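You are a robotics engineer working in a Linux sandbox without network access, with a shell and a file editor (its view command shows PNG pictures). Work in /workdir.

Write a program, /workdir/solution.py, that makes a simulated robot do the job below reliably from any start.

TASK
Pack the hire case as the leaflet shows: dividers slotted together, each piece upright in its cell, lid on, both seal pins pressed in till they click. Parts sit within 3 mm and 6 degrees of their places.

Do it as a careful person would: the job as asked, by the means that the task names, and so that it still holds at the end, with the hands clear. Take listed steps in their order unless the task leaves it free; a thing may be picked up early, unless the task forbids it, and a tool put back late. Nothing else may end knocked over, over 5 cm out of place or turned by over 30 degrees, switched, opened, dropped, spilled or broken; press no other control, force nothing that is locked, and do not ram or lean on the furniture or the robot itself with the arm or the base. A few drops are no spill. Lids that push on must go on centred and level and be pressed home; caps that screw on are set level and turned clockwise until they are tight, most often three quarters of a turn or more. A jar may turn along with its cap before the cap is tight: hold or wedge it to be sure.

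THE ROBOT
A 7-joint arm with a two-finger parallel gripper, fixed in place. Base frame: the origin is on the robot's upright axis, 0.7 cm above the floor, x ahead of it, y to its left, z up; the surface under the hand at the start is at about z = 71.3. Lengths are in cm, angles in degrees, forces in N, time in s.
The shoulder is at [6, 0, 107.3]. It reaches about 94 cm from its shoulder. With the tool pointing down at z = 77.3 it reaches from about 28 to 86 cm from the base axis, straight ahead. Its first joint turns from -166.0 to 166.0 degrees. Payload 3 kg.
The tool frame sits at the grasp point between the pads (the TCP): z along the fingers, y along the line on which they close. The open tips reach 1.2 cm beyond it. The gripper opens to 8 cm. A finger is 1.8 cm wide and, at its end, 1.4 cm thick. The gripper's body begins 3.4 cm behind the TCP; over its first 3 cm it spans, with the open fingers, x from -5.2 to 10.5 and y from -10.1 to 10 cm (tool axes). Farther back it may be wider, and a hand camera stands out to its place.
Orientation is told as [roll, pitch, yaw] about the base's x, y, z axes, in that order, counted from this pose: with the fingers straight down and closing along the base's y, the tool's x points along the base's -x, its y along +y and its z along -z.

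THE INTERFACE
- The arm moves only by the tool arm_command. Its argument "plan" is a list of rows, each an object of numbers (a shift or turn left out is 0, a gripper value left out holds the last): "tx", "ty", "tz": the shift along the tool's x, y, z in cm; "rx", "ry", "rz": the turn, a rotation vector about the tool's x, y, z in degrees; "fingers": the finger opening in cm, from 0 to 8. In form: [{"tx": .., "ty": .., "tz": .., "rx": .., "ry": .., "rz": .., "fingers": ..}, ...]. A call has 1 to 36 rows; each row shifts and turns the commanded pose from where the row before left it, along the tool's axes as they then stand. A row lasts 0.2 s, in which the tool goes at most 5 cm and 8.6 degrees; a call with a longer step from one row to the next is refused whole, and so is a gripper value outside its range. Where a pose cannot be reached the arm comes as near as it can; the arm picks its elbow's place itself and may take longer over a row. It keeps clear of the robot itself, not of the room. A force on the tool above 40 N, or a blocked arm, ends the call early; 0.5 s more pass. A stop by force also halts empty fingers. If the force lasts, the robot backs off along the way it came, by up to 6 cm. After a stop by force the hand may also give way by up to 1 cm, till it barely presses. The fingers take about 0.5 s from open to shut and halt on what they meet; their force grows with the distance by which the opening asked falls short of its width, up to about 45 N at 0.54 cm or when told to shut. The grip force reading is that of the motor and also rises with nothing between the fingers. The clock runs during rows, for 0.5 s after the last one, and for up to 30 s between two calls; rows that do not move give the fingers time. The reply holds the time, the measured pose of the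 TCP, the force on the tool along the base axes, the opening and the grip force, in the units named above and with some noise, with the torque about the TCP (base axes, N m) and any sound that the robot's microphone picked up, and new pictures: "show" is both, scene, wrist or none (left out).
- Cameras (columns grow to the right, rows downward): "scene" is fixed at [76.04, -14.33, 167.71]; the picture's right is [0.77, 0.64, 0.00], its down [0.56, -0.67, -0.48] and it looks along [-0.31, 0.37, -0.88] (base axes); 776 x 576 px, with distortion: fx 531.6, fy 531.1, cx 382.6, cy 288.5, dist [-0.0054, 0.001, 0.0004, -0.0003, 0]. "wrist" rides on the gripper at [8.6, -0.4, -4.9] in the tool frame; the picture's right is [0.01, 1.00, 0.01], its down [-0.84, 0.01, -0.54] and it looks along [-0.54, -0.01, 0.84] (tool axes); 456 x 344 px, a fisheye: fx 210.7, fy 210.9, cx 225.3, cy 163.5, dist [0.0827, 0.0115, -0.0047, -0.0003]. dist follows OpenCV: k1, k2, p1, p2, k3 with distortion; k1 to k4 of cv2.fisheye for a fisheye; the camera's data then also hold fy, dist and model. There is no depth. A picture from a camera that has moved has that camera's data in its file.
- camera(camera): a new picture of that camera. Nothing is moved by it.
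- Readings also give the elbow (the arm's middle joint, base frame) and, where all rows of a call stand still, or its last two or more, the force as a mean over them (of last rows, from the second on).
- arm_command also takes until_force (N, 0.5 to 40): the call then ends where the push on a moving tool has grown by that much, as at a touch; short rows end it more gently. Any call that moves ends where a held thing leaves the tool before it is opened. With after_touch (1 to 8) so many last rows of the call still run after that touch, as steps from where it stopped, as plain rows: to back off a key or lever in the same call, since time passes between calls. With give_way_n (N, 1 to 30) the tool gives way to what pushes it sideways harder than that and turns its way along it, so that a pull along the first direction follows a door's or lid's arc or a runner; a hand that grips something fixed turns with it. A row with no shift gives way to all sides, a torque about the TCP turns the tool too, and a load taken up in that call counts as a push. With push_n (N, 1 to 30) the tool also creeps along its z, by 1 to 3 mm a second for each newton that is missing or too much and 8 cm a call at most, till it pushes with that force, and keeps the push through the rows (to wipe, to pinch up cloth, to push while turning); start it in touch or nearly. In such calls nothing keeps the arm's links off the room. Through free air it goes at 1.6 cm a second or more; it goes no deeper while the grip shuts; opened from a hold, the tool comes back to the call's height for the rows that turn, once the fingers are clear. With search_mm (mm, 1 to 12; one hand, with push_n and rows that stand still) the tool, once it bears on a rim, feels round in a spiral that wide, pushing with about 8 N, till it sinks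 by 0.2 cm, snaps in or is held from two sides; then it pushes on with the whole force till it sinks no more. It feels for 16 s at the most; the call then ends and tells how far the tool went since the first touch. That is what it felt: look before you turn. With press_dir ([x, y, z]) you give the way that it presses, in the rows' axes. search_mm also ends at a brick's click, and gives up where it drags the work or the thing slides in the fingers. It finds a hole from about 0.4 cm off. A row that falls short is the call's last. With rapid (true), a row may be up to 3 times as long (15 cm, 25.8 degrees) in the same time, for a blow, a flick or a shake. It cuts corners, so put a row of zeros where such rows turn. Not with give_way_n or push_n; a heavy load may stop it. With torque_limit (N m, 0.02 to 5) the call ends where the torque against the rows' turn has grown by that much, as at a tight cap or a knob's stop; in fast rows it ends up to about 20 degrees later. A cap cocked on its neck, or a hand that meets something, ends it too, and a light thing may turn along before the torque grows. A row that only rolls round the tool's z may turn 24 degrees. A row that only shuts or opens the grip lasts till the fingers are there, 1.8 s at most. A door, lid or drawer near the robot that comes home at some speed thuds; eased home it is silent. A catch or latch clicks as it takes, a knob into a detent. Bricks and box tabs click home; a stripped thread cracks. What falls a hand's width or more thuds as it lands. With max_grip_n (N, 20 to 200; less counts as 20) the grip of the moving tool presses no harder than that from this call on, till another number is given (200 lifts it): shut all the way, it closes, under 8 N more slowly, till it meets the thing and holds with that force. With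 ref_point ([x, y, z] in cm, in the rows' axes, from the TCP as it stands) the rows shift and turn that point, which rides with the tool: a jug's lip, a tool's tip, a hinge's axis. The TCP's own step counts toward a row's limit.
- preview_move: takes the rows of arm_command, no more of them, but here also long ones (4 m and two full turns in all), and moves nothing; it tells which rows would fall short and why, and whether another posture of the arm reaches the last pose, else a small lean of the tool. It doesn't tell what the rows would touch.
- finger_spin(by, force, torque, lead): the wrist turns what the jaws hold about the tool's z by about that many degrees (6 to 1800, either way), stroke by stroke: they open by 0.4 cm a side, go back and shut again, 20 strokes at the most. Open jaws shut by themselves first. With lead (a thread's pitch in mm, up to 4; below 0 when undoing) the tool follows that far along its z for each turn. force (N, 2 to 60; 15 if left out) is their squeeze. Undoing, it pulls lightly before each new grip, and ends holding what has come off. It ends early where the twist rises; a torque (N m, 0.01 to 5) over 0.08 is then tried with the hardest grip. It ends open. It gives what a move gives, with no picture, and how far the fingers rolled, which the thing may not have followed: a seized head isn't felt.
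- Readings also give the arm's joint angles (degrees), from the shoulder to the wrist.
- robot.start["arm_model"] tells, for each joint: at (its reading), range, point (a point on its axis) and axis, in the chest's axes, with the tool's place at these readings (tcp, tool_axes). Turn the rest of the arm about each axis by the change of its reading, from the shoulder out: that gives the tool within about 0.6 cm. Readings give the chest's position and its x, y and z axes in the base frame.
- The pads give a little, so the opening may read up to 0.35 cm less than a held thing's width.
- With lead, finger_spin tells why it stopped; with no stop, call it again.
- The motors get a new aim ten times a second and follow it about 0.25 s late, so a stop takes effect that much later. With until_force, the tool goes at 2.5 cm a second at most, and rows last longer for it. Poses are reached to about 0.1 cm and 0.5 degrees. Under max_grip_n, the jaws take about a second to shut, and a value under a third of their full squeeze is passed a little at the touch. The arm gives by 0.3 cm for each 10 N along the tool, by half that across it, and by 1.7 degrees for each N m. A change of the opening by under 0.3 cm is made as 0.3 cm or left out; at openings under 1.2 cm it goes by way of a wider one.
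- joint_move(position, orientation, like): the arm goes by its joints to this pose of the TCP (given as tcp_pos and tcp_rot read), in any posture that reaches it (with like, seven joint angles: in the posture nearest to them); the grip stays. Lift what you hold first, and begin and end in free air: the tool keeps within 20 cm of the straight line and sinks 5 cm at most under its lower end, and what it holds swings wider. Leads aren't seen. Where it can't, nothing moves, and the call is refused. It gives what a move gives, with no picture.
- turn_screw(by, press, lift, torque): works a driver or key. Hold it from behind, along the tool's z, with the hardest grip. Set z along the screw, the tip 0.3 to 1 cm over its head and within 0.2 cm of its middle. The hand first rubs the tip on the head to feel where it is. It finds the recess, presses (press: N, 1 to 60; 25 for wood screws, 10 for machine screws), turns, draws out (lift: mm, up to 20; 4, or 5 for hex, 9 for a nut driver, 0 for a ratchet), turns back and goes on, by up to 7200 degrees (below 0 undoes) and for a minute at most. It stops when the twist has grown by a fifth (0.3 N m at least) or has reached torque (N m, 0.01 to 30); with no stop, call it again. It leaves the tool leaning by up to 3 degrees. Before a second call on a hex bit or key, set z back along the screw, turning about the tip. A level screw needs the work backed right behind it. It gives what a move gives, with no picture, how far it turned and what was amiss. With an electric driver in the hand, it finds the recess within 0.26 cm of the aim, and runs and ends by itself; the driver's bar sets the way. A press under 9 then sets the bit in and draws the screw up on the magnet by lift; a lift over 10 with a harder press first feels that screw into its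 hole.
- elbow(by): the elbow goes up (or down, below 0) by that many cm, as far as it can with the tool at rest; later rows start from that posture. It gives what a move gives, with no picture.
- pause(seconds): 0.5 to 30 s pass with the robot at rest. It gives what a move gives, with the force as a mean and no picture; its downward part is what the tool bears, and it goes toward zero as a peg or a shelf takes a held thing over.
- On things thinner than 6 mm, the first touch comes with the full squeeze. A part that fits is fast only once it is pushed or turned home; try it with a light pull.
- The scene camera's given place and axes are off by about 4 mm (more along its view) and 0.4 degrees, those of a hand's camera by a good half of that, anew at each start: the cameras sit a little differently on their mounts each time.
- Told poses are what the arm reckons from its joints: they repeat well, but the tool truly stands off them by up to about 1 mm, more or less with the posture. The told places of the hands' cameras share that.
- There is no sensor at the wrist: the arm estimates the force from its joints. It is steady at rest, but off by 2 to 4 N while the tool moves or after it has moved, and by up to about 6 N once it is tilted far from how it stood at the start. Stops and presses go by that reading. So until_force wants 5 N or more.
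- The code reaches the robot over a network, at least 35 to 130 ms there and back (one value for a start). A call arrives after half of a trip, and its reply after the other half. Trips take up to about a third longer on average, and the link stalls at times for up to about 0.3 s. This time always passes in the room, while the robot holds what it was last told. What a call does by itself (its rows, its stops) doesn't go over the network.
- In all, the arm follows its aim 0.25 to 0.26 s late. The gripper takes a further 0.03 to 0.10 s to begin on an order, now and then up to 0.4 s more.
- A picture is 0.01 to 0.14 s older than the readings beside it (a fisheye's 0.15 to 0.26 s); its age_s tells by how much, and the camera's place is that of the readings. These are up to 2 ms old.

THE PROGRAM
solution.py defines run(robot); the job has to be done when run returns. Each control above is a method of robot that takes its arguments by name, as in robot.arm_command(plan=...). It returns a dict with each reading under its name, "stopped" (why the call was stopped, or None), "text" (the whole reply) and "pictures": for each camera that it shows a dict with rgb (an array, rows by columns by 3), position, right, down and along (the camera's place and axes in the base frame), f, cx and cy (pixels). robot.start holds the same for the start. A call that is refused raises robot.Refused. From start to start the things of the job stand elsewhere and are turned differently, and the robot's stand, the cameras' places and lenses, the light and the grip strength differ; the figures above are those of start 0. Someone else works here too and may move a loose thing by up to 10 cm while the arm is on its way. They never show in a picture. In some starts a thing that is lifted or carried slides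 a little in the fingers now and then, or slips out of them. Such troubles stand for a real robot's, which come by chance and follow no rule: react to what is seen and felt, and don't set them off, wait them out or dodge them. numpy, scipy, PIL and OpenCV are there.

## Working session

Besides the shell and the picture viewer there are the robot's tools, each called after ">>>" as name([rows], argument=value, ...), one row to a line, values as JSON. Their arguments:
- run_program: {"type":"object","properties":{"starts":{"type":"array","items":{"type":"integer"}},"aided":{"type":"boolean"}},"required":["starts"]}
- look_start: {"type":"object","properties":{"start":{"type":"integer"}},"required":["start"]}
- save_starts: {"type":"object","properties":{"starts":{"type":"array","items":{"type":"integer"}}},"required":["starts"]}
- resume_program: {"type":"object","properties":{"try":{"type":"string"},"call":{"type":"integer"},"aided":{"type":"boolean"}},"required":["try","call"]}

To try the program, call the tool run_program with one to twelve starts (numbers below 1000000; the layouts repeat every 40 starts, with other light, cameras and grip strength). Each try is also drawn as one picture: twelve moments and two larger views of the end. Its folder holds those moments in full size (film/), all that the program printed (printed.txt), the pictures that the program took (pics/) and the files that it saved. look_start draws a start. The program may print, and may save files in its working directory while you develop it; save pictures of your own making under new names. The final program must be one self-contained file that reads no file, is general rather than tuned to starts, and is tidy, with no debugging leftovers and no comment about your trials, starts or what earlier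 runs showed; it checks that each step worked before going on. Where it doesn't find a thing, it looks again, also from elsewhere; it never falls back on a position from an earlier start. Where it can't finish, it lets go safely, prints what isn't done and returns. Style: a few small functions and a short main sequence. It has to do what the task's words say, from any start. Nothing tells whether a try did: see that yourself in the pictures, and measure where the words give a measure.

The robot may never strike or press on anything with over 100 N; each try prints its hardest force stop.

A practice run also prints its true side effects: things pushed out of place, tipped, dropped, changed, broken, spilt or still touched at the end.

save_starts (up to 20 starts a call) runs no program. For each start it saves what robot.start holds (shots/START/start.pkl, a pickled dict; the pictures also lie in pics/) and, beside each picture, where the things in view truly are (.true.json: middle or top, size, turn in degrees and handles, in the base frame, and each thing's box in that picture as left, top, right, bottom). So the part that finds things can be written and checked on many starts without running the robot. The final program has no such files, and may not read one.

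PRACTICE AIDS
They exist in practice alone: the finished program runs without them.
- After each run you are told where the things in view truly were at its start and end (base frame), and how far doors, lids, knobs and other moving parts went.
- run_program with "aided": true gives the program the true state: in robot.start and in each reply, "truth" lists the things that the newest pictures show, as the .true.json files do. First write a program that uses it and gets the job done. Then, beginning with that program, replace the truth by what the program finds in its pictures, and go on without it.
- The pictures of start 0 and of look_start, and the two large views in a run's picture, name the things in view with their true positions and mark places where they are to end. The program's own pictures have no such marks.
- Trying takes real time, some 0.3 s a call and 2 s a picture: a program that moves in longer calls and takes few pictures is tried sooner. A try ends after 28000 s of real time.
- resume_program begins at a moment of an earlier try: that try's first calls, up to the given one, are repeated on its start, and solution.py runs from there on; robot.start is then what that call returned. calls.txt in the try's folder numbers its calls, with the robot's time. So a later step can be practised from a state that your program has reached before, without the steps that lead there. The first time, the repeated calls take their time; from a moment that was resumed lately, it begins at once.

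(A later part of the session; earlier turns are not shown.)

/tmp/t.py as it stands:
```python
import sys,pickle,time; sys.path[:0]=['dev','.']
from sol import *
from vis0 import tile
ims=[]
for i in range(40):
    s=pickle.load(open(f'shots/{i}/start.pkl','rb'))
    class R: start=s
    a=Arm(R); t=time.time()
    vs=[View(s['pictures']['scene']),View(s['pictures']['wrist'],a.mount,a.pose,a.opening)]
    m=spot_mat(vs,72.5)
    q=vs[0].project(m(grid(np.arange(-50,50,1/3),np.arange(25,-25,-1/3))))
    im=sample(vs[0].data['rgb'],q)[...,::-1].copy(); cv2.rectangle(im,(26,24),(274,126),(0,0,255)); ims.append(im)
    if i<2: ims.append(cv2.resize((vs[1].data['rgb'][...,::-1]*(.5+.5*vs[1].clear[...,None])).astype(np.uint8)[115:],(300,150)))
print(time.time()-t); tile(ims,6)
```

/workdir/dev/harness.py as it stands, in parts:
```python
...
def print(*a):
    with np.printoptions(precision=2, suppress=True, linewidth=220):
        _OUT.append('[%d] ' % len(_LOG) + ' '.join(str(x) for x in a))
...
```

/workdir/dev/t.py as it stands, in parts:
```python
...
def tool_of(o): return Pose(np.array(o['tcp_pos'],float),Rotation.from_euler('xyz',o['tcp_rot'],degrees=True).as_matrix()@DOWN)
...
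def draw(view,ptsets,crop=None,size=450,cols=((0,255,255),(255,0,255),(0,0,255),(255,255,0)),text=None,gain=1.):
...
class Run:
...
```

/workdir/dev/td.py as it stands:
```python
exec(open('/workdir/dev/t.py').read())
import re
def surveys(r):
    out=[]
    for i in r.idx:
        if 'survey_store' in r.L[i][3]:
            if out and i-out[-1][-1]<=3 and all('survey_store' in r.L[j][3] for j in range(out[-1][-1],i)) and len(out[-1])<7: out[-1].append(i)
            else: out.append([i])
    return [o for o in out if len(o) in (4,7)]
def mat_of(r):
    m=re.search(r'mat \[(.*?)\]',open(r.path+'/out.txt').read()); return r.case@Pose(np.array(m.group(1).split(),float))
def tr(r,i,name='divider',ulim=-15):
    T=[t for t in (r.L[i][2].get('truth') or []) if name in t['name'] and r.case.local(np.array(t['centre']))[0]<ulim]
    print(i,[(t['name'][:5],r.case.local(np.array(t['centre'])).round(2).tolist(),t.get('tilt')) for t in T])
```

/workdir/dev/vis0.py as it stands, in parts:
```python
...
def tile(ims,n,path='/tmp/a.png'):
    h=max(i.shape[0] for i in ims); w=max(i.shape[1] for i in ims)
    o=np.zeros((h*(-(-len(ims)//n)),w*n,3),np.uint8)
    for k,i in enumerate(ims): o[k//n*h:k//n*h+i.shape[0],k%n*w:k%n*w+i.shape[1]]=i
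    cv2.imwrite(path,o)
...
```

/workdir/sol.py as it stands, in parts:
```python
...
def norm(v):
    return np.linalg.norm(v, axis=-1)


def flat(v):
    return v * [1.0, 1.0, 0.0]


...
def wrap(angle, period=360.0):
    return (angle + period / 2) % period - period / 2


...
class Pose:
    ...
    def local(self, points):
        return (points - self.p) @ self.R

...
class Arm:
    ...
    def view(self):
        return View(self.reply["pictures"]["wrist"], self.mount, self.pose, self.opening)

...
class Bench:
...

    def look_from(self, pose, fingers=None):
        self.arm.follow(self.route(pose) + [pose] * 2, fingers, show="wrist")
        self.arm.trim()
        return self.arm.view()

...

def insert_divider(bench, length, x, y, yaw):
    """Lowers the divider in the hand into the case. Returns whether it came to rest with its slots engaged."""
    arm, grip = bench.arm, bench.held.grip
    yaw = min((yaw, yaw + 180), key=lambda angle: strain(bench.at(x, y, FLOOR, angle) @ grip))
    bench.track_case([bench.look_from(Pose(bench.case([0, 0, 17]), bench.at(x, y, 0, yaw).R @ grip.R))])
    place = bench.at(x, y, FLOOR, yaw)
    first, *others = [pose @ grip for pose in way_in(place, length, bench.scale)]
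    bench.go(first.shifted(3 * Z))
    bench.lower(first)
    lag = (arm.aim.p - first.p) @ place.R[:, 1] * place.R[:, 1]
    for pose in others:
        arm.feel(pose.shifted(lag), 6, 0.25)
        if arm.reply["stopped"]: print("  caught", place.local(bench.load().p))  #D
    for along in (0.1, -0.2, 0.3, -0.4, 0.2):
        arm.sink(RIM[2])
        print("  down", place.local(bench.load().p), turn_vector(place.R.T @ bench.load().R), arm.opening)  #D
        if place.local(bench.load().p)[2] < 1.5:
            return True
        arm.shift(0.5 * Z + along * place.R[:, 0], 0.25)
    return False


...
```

View /tmp/a.png

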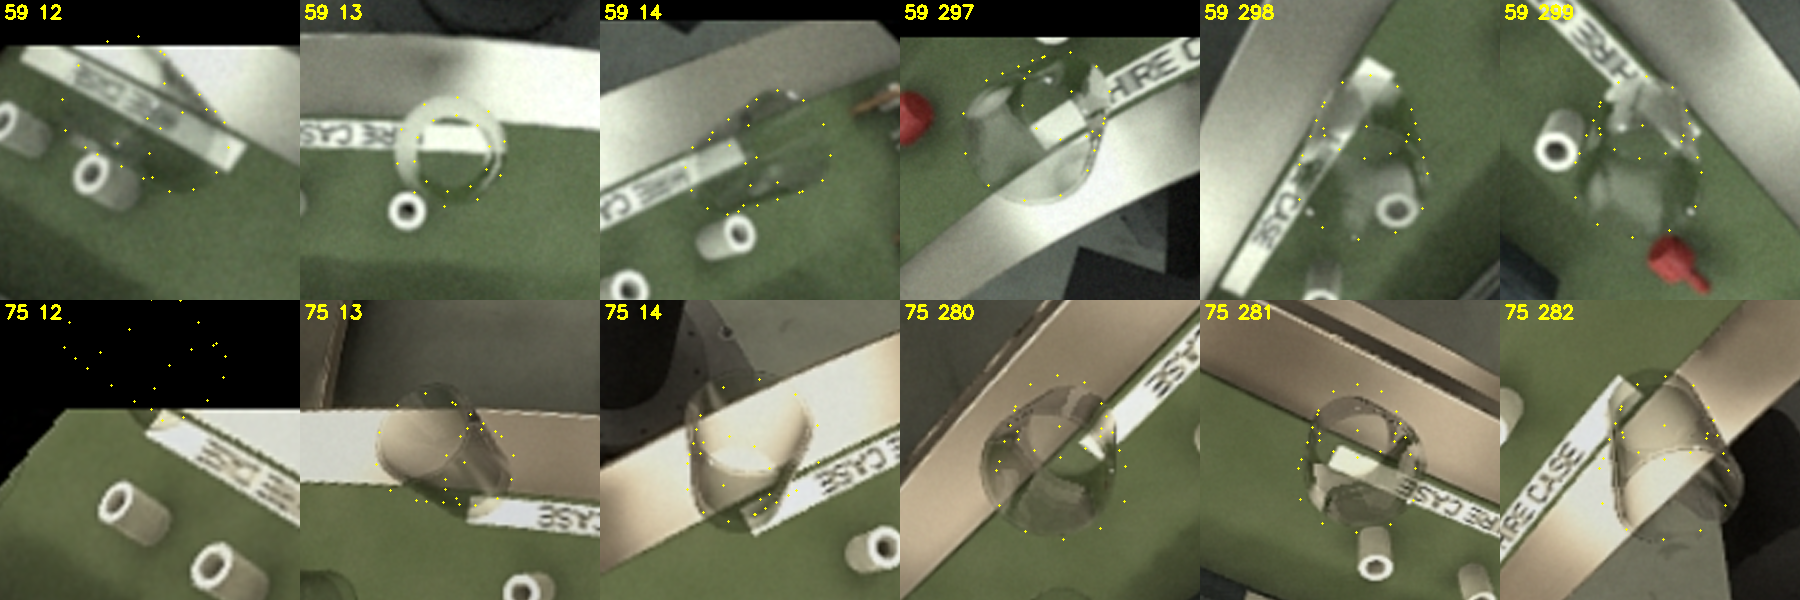

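```bash
cd /workdir && cat >> dev/td.py <<'E'
def inhand(r,ids,name='divider'):
    for i in ids:
        o=r.L[i][2]
        if 'tcp_pos' not in o: continue
        T=[t for t in o.get('truth') or [] if name in t['name']]
        if T:
            t=min(T,key=lambda t:norm(np.subtract(t['centre'],o['tcp_pos']))); c=np.array(t['centre'])
            print(i,t['name'][:5],r.case.local(c).round(2),'yaw',round(wrap(t['yaw']-r.case.yaw,180),1),'tilt',t['tilt'],'tool',tool_of(o).local(c).round(2),np.round(np.subtract(t.get('foot_top_z',[0,0]),r.case.p[2]),1))
E
rm -f /tmp/a.png; python3 - <<'E'
exec(open('/workdir/dev/td.py').read())
r=Run('036_start73'); inhand(r,list(range(46,60))+[65,67,75,83,87,88,89,90,91])
tile([draw(r.view(i),[],size=600,text=i) for i in (49,67,113)],3)
E
```

```text
46 long  [-29.19  -7.78   1.85] yaw 1.3 tilt 0 tool [1.81 0.03 1.3 ] [0.1 3.8]
48 long  [-29.18  -7.64   4.95] yaw 1.3 tilt 0 tool [ 1.88 -0.04  1.26] [3.1 6.8]
49 long  [ 1.88 -0.06 15.75] yaw -0.7 tilt 0 tool [1.81 0.05 1.25] [13.9 17.7]
50 long  [-0.22  2.9  10.65] yaw 0.3 tilt 4 tool [1.81 0.03 1.22] [ 8.  13.2]
51 long  [-0.22  2.9   9.65] yaw 0.3 tilt 4 tool [1.79 0.01 1.23] [ 7.  12.2]
52 long  [-0.22  2.9   7.65] yaw 0.3 tilt 4 tool [1.81 0.02 1.26] [ 5.1 10.2]
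53 long  [-0.22  2.9   6.25] yaw 0.3 tilt 4 tool [1.78 0.06 1.3 ] [3.7 9. ]
54 long  [0.13 2.96 6.05] yaw 0.3 tilt 3 tool [1.86 0.01 1.25] [3.7 8.4]
55 long  [0.13 2.96 5.65] yaw 0.3 tilt 3 tool [1.74 0.   1.33] [3.2 8.1]
56 long  [0.06 3.03 5.15] yaw 0.3 tilt 6 tool [ 1.67 -0.02  1.4 ] [2.2 8.2]
57 long  [-0.22  3.04  4.25] yaw 0.3 tilt 11 tool [ 1.53 -0.03  1.55] [0.5 8.2]
58 long  [-0.08  2.89  4.75] yaw 0.3 tilt 10 tool [1.58 0.03 1.45] [0.9 8.6]
59 long  [-0.15  2.97  4.25] yaw 0.3 tilt 11 tool [ 1.52 -0.04  1.55] [0.5 8.2]
65 long  [-0.51  2.91  4.35] yaw 0.3 tilt 11 tool [1.49 0.04 1.48] [0.5 8.2]
67 long  [ 1.53  0.02 15.45] yaw 0.3 tilt 11 tool [1.51 0.08 1.58] [11.7 19.4]
75 long  [0.13 2.96 4.25] yaw -0.7 tilt 10 tool [1.44 0.01 1.5 ] [0.5 8.2]
83 long  [-0.01  2.96  4.25] yaw -0.7 tilt 10 tool [ 1.5  -0.01  1.52] [0.5 8.2]
87 long  [-37.16   2.43   6.65] yaw -8.7 tilt 6 tool [ 1.6  -0.03  1.41] [3.8 9.7]
88 long  [-36.95   2.35   5.55] yaw -8.7 tilt 1 tool [ 1.78 -0.04  1.24] [3.8 7.5]
89 long  [-37.01   2.85   5.55] yaw -8.7 tilt 11 tool [ 1.61 -0.43  1.18] [3.6 7.7]
90 long  [-36.75   4.61   3.85] yaw -8.7 tilt 91 tool [ 1.28 -2.26  5.82] [3.5 4.2]
91 long  [-36.75   4.61   3.85] yaw -8.7 tilt 91 tool [ 0.88 -2.31 11.18] [3.5 4.2]
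```

View /tmp/a.png

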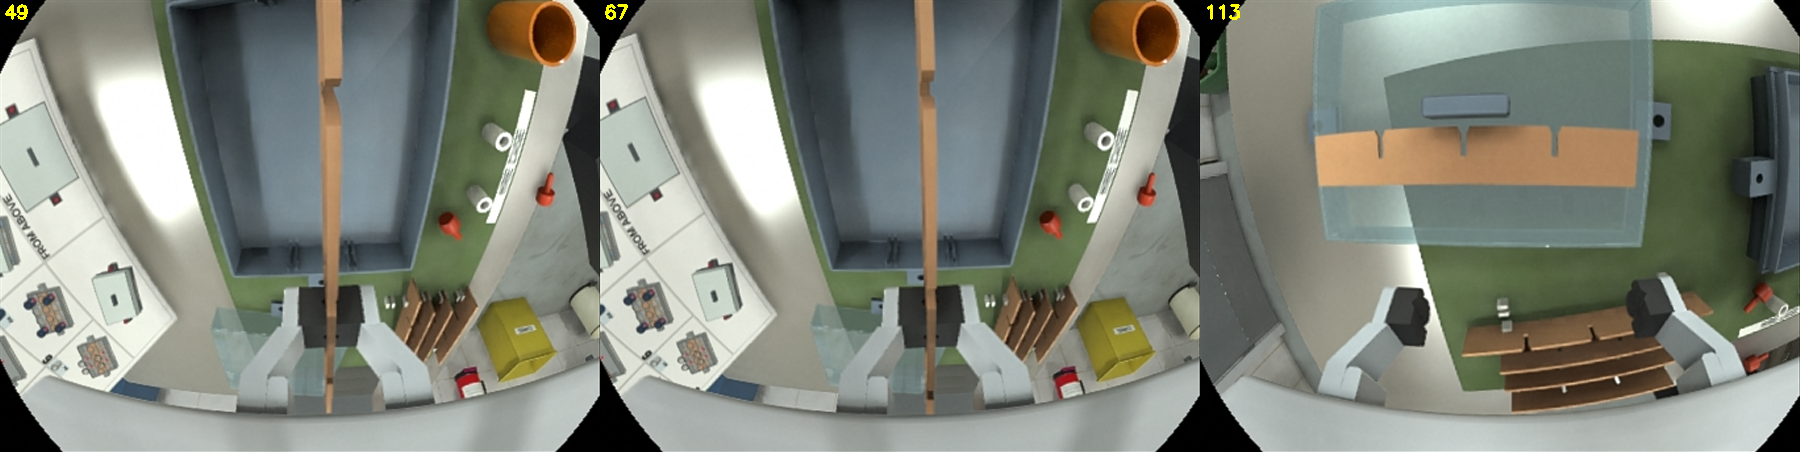

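```bash
cd /workdir && cat > /tmp/c.py <<'E'
exec(open('/workdir/dev/td.py').read())
rows=[]
for p in sorted(glob.glob('runs/03[0236]_*')):
    r=Run(p[5:])
    if not hasattr(r,'case'): continue
    sz={t['name'][:4]:t['size'] for t in r.truth if 'divider' in t['name']}
    starts=[i for i in r.idx if 'insert_divider/look_from' in r.L[i][3]]; o=[]
    for a in starts:
        ids=[]; i=a+1
        while 'insert_divider' in r.L[i][3] and 'look_from' not in r.L[i][3]: ids.append(i); i+=1
        sinks=[i for i in ids if 'sink' in r.L[i][3]]
        if not sinks: continue
        def me(i):
            oo=r.L[i][2]; T=[t for t in oo.get('truth') or [] if 'divider' in t['name']]
            return max([t for t in T if norm(flat(np.subtract(t['centre'],r.case.p)))<12],key=lambda t:t['centre'][2]-.01*norm(np.subtract(t['centre'],oo['tcp_pos'])))
        t=me(sinks[0]-1); t0=me(a)
        flag=len(sinks)>1 or t['tilt']>1 or t0['tilt']>1
        o.append(t['name'][0]+('(%d:%d,%d n%d)'%(a,t0['tilt'],t['tilt'],len(sinks)) if flag else ''))
    print(p[5:],'%.3f'%r.scale,'%.2f %.2f'%(max(sz['long'])/r.scale,max(sz['shor'])/r.scale),' '.join(o))
E
python3 /tmp/c.py
```

```text
030_start0 0.964 23.45 17.43 l l s s(147:7,9 n5) s(165:7,9 n5) s s
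030_start1 0.965 23.43 17.41 l l s s s
030_start11 1.026 23.48 17.44 l
030_start2 0.989 23.45 17.49 l l s s s
030_start21 1.006 23.45 17.49 l l s s s
030_start22 0.982 23.43 17.42 l l s s s
030_start23 0.976 23.47 17.42 l l s s s
030_start24 1.027 23.46 17.42 l l s s s
030_start4 0.973 23.44 17.48 l l s s s
030_start7 1.009 23.39 17.45 l l s s s
030_start8 0.961 23.52 17.49 l l s s s
030_start9 0.985 23.45 17.46 l l s s s
032_start43 1.034 23.40 17.50 l l s s s
032_start45 1.005 23.39 17.42 l l s s s
032_start46 1.030 23.40 17.48 l l s s s
032_start48 0.961 23.51 17.48 l l s s s
032_start49 0.984 23.48 17.48 l l s s s
032_start51 1.028 23.45 17.42 l l s s s
032_start53 0.976 23.46 17.52 l l s s s
032_start54 0.978 23.43 17.49 
032_start62 0.982 23.41 17.41 l l s s s
032_start63 0.975 23.48 17.43 l l s s s
032_start67 0.976 23.45 17.41 l l s s s
032_start77 0.957 23.52 17.46 l l s s s
033_start49 0.984 23.48 17.48 l l s s s
033_start55 1.027 23.47 17.43 l(70:7,10 n5) l(88:9,10 n5) l l s s s
033_start56 0.971 23.39 17.41 l l s s s
033_start57 1.020 23.43 17.45 l l s s s
033_start58 0.977 23.44 17.51 l l s s s
033_start60 0.979 23.38 17.46 l l s s s
033_start65 1.016 23.42 17.42 l l s s s
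033_start68 0.993 23.47 17.53 l l s s s
033_start69 1.000 23.51 17.51 l l s s s
033_start77 0.957 23.51 17.45 l l s s s
033_start94 0.979 23.40 17.47 l l s s s
036_start50 1.033 23.43 17.43 l l s s s
036_start52 1.013 23.39 17.47 l l s s s
036_start59 1.024 23.43 17.47 l l s s s(244:1,11 n5) s(262:10,11 n5) s
036_start66 1.032 23.44 17.43 l l s s s
036_start70 1.002 23.46 17.47 l l s s s
036_start71 1.036 23.46 17.47 l l s s s
036_start72 1.017 23.40 17.40 l l s s s
036_start73 0.960 23.44 17.40 l(49:0,6 n5) l(67:11,10 n5) l
036_start74 1.010 23.36 17.42 l l s s s
036_start75 1.033 23.34 17.43 l l s s s s
036_start76 0.992 23.39 17.44 l l s s
036_start78 0.971 23.48 17.51 l l s s s
```

```bash
cd /workdir; python3 - <<'E'
exec(open('/workdir/dev/td.py').read())
for n,a in (('030_start0',147),('033_start55',70),('036_start59',244)):
    r=Run(n); print(n); inhand(r,[a-4,a-3,a-1,a,a+1,a+3,a+4,a+5,a+6])
    k=[i for i in range(a,a+60) if 'let_go' in r.L[i][3] and ('sink' in r.L[i][3] or 'release' in r.L[i][3])][:3]; inhand(r,k)
E
grep -v "cups\|\] pin\|examined" runs/036_start76/out.txt | sed -n '/\[103\]/,$p' | cut -c1-200 | head -48
```

```text
030_start0
143 short [-32.56 -18.83   1.9 ] yaw 0.1 tilt 0 tool [ 5.23 -0.01  1.14] [0.  3.7]
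144 short [-32.56 -18.83   1.9 ] yaw 0.1 tilt 0 tool [ 5.22 -0.02  1.14] [0.  3.7]
146 short [-32.84 -18.83   3.8 ] yaw 0.1 tilt 7 tool [4.98 0.01 2.23] [0.8 6.7]
147 short [ 0.23 -5.05 14.7 ] yaw -89.9 tilt 7 tool [5.05 0.01 2.25] [11.8 17.6]
148 short [-5.58  0.46  9.4 ] yaw -89.9 tilt 11 tool [5.02 0.01 2.24] [ 5.9 12.9]
150 short [-5.58  0.46  6.4 ] yaw -89.9 tilt 11 tool [ 5.05 -0.01  2.29] [3.  9.9]
151 short [-5.58  0.46  5.1 ] yaw -89.9 tilt 11 tool [5.05 0.   2.23] [1.6 8.6]
152 short [-5.58  0.03  4.8 ] yaw -89.9 tilt 10 tool [5.01 0.03 2.31] [1.6 8.1]
153 short [-5.58  0.03  4.9 ] yaw -89.9 tilt 9 tool [4.98 0.04 2.24] [1.7 8.1]
186 short [-27.71  -2.62   5.6 ] yaw 3.1 tilt 0 tool [4.91 0.   3.57] [3.7 7.4]
187 short [-27.71  -2.62   5.6 ] yaw 3.1 tilt 0 tool [ 4.92 -0.05  6.5 ] [3.7 7.4]
033_start55
66 long  [-31.28 -12.01   1.99] yaw 0.1 tilt 0 tool [ 1.54 -0.05  1.43] [-0.  4.]
67 long  [-31.28 -12.01   1.99] yaw 0.1 tilt 0 tool [ 1.53 -0.04  1.44] [-0.  4.]
69 long  [-31.49 -12.07   3.49] yaw 0.1 tilt 7 tool [ 1.27 -0.04  2.86] [0.1 6.8]
70 long  [ 1.41 -0.01 14.09] yaw 0.1 tilt 7 tool [ 1.22 -0.03  2.97] [10.8 17.5]
71 long  [-0.42  3.06  9.69] yaw 0.1 tilt 11 tool [ 1.31 -0.06  2.92] [ 5.5 13.9]
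73 long  [-0.42  3.06  6.69] yaw 0.1 tilt 11 tool [ 1.36 -0.03  2.9 ] [ 2.5 10.9]
74 long  [-0.42  3.06  5.29] yaw 0.1 tilt 11 tool [ 1.29 -0.07  2.92] [1.1 9.5]
75 long  [-0.06  3.11  4.99] yaw 0.1 tilt 9 tool [ 1.3  -0.06  2.94] [1.2 8.9]
76 long  [-0.06  3.11  4.69] yaw 0.1 tilt 10 tool [ 1.19 -0.03  3.  ] [0.6 8.8]
109 long  [-29.32  -2.83   5.99] yaw 0.1 tilt 0 tool [ 1.54 -0.03  2.6 ] [4.  7.9]
110 long  [-29.32  -2.83   5.99] yaw 0.1 tilt 0 tool [ 1.56 -0.11  2.58] [4.  7.9]
111 long  [-29.32  -2.83   5.99] yaw 0.1 tilt 0 tool [ 1.44 -0.05  5.6 ] [4.  7.9]
036_start59
240 short [-32.17 -17.28   1.95] yaw -0.4 tilt 0 tool [-0.12 -0.13  1.26] [-0.  4.]
241 short [-32.1  -17.36   1.95] yaw -0.4 tilt 0 tool [-0.06 -0.02  1.27] [-0.  4.]
243 short [-32.24 -17.34   3.35] yaw -0.4 tilt 1 tool [-0.29 -0.1   2.97] [1.4 5.4]
244 short [ 0.28 -0.02 14.05] yaw -89.4 tilt 1 tool [-0.26 -0.04  2.95] [12.1 16.1]
245 short [6.35 0.34 9.15] yaw 89.6 tilt 4 tool [-0.35 -0.05  2.98] [ 6.6 11.8]
247 short [6.27 0.27 6.15] yaw 89.6 tilt 4 tool [-0.3  -0.    2.98] [3.7 8.8]
248 short [6.36 0.48 5.05] yaw 89.6 tilt 11 tool [-0.51  0.    2.87] [1.5 8.7]
249 short [6.34 0.19 4.95] yaw 89.6 tilt 11 tool [-0.52 -0.    2.83] [1.4 8.6]
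250 short [6.34 0.19 5.05] yaw 89.6 tilt 12 tool [-0.6  -0.01  2.73] [1.2 8.8]
283 short [-29.61  -2.96   5.95] yaw -0.4 tilt 0 tool [-0.37  0.03  2.94] [4.  7.9]
284 short [-29.61  -2.96   5.95] yaw -0.4 tilt 0 tool [-0.58 -0.    5.98] [4.  7.9]
[103] TROUBLE stopped in row 8: the held thing left the tool; the commanded pose is now the measured one
[108]   seen [ 0.02 -0.13  0.99] [0.   0.64 0.1 ] 0.17
[127]   stray score 0.8
[130]   fallen 17.4 [-25.05 -11.67   1.04] 87 True
[130] store [-28.48   2.62  -0.23] [(17.4, -32.7, -20.0, 0.0), (17.4, -27.8, -17.5, 0.0), (17.4, -25.1, -11.7, 1.0)] 2
[133] divider 17.4 grasp [-5.18  0.    3.22] 1.6 relook [-0.02 -0.04  0.  ] 1.0
[148]   down [-0.02  0.01 -0.02] [-0.    0.1   0.15] 0.28
[152]   track [ 0.04 -0.12  0.  ] 0.38 0.99
[152]   seen [ 0.05  0.   -0.02] [-0.   -0.   -0.13] 1.0
[159]   stray score 0.8
[162]   fallen 17.4 [-24.86 -11.66   1.17] 89 True
[162] store [-28.51   2.66  -0.23] [(17.4, -27.8, -17.4, 0.0), (17.4, -24.9, -11.7, 1.2)] 1
[165] divider 17.4 grasp [0.   0.   3.22] 1.6 relook [ 0.01 -0.07  0.  ] 0.99
[180]   down [-0.1  -0.02 -0.03] [-0.1   0.2   0.01] 0.28
[184]   seen [ 0.05  0.04 -0.05] [0.   0.03 0.18] 1.0
[191]   stray score 0.8
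[194]   fallen 17.4 [-25.1  -11.61   1.03] 86 True
[194] store [-28.5    2.69  -0.22] [(17.4, -25.1, -11.6, 1.0)] 0
[195]   plan True [10.73  1.9   1.5 ] 3.82 1.4 3.0
[207]   stray score 0.8
[210]   fallen 17.4 [-24.9  -11.61   1.14] 88 True
[210] store [-28.5    2.68  -0.22] [(17.4, -24.9, -11.6, 1.1)] 0
[211]   plan True [10.43  1.91  1.5 ] 3.82 1.4 2.7
[223]   stray score 0.8
[226]   fallen 17.4 [-24.75 -11.62   1.19] 87 True
[226] store [-28.51   2.72  -0.28] [(17.4, -24.7, -11.6, 1.2)] 0
[227]   plan True [-17.93   1.9    1.5 ] 3.83 1.4 10.2
[238]   stray score 0.8
[241]   fallen 17.4 [-24.84 -11.61   1.16] 89 True
[241] store [-28.52   2.7   -0.23] [(17.4, -24.8, -11.6, 1.2)] 0
[242]   plan True [-18.83   1.91   1.5 ] 3.82 1.4 11.1
[253]   stray score 0.8
[256]   fallen 17.4 [-25.03 -11.61   1.19] 87 True
[256] store [-28.51   2.7   -0.23] [(17.4, -25.0, -11.6, 1.2)] 0
[257]   plan True [-19.43   1.9    1.96] 3.81 1.4 11.7
[262]   shoved 4.2 [-0.35  0.51  0.84] [0.4, -2.2, -0.4]
[271]   stray score 0.77
[274]   fallen 17.4 [-28.74 -11.24   0.81] 88 True
[274] store [-28.51   2.68  -0.22] [(17.4, -28.7, -11.2, 0.8)] 0
[275]   plan True [-14.33   1.9    1.57] 3.82 1.4 6.6
[275] TROUBLE the hand has no room
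[278]   seen [ 0.02 -0.08  0.99] [-0.02  1.37 -0.74] 0.18
[302]   stray score 0.77
[305]   fallen 17.4 [-28.82 -11.21   0.83] 87 True
[305] store [-28.49   2.72  -0.23] [(17.4, -28.8, -11.2, 0.8)] 0
[306]   plan True [-15.23   1.9    1.86] 3.82 1.4 7.5
[306] TROUBLE the hand has no room
[309]   seen [-0.02 -0.23  1.01] [-0.   -0.92  0.73] 0.17
```

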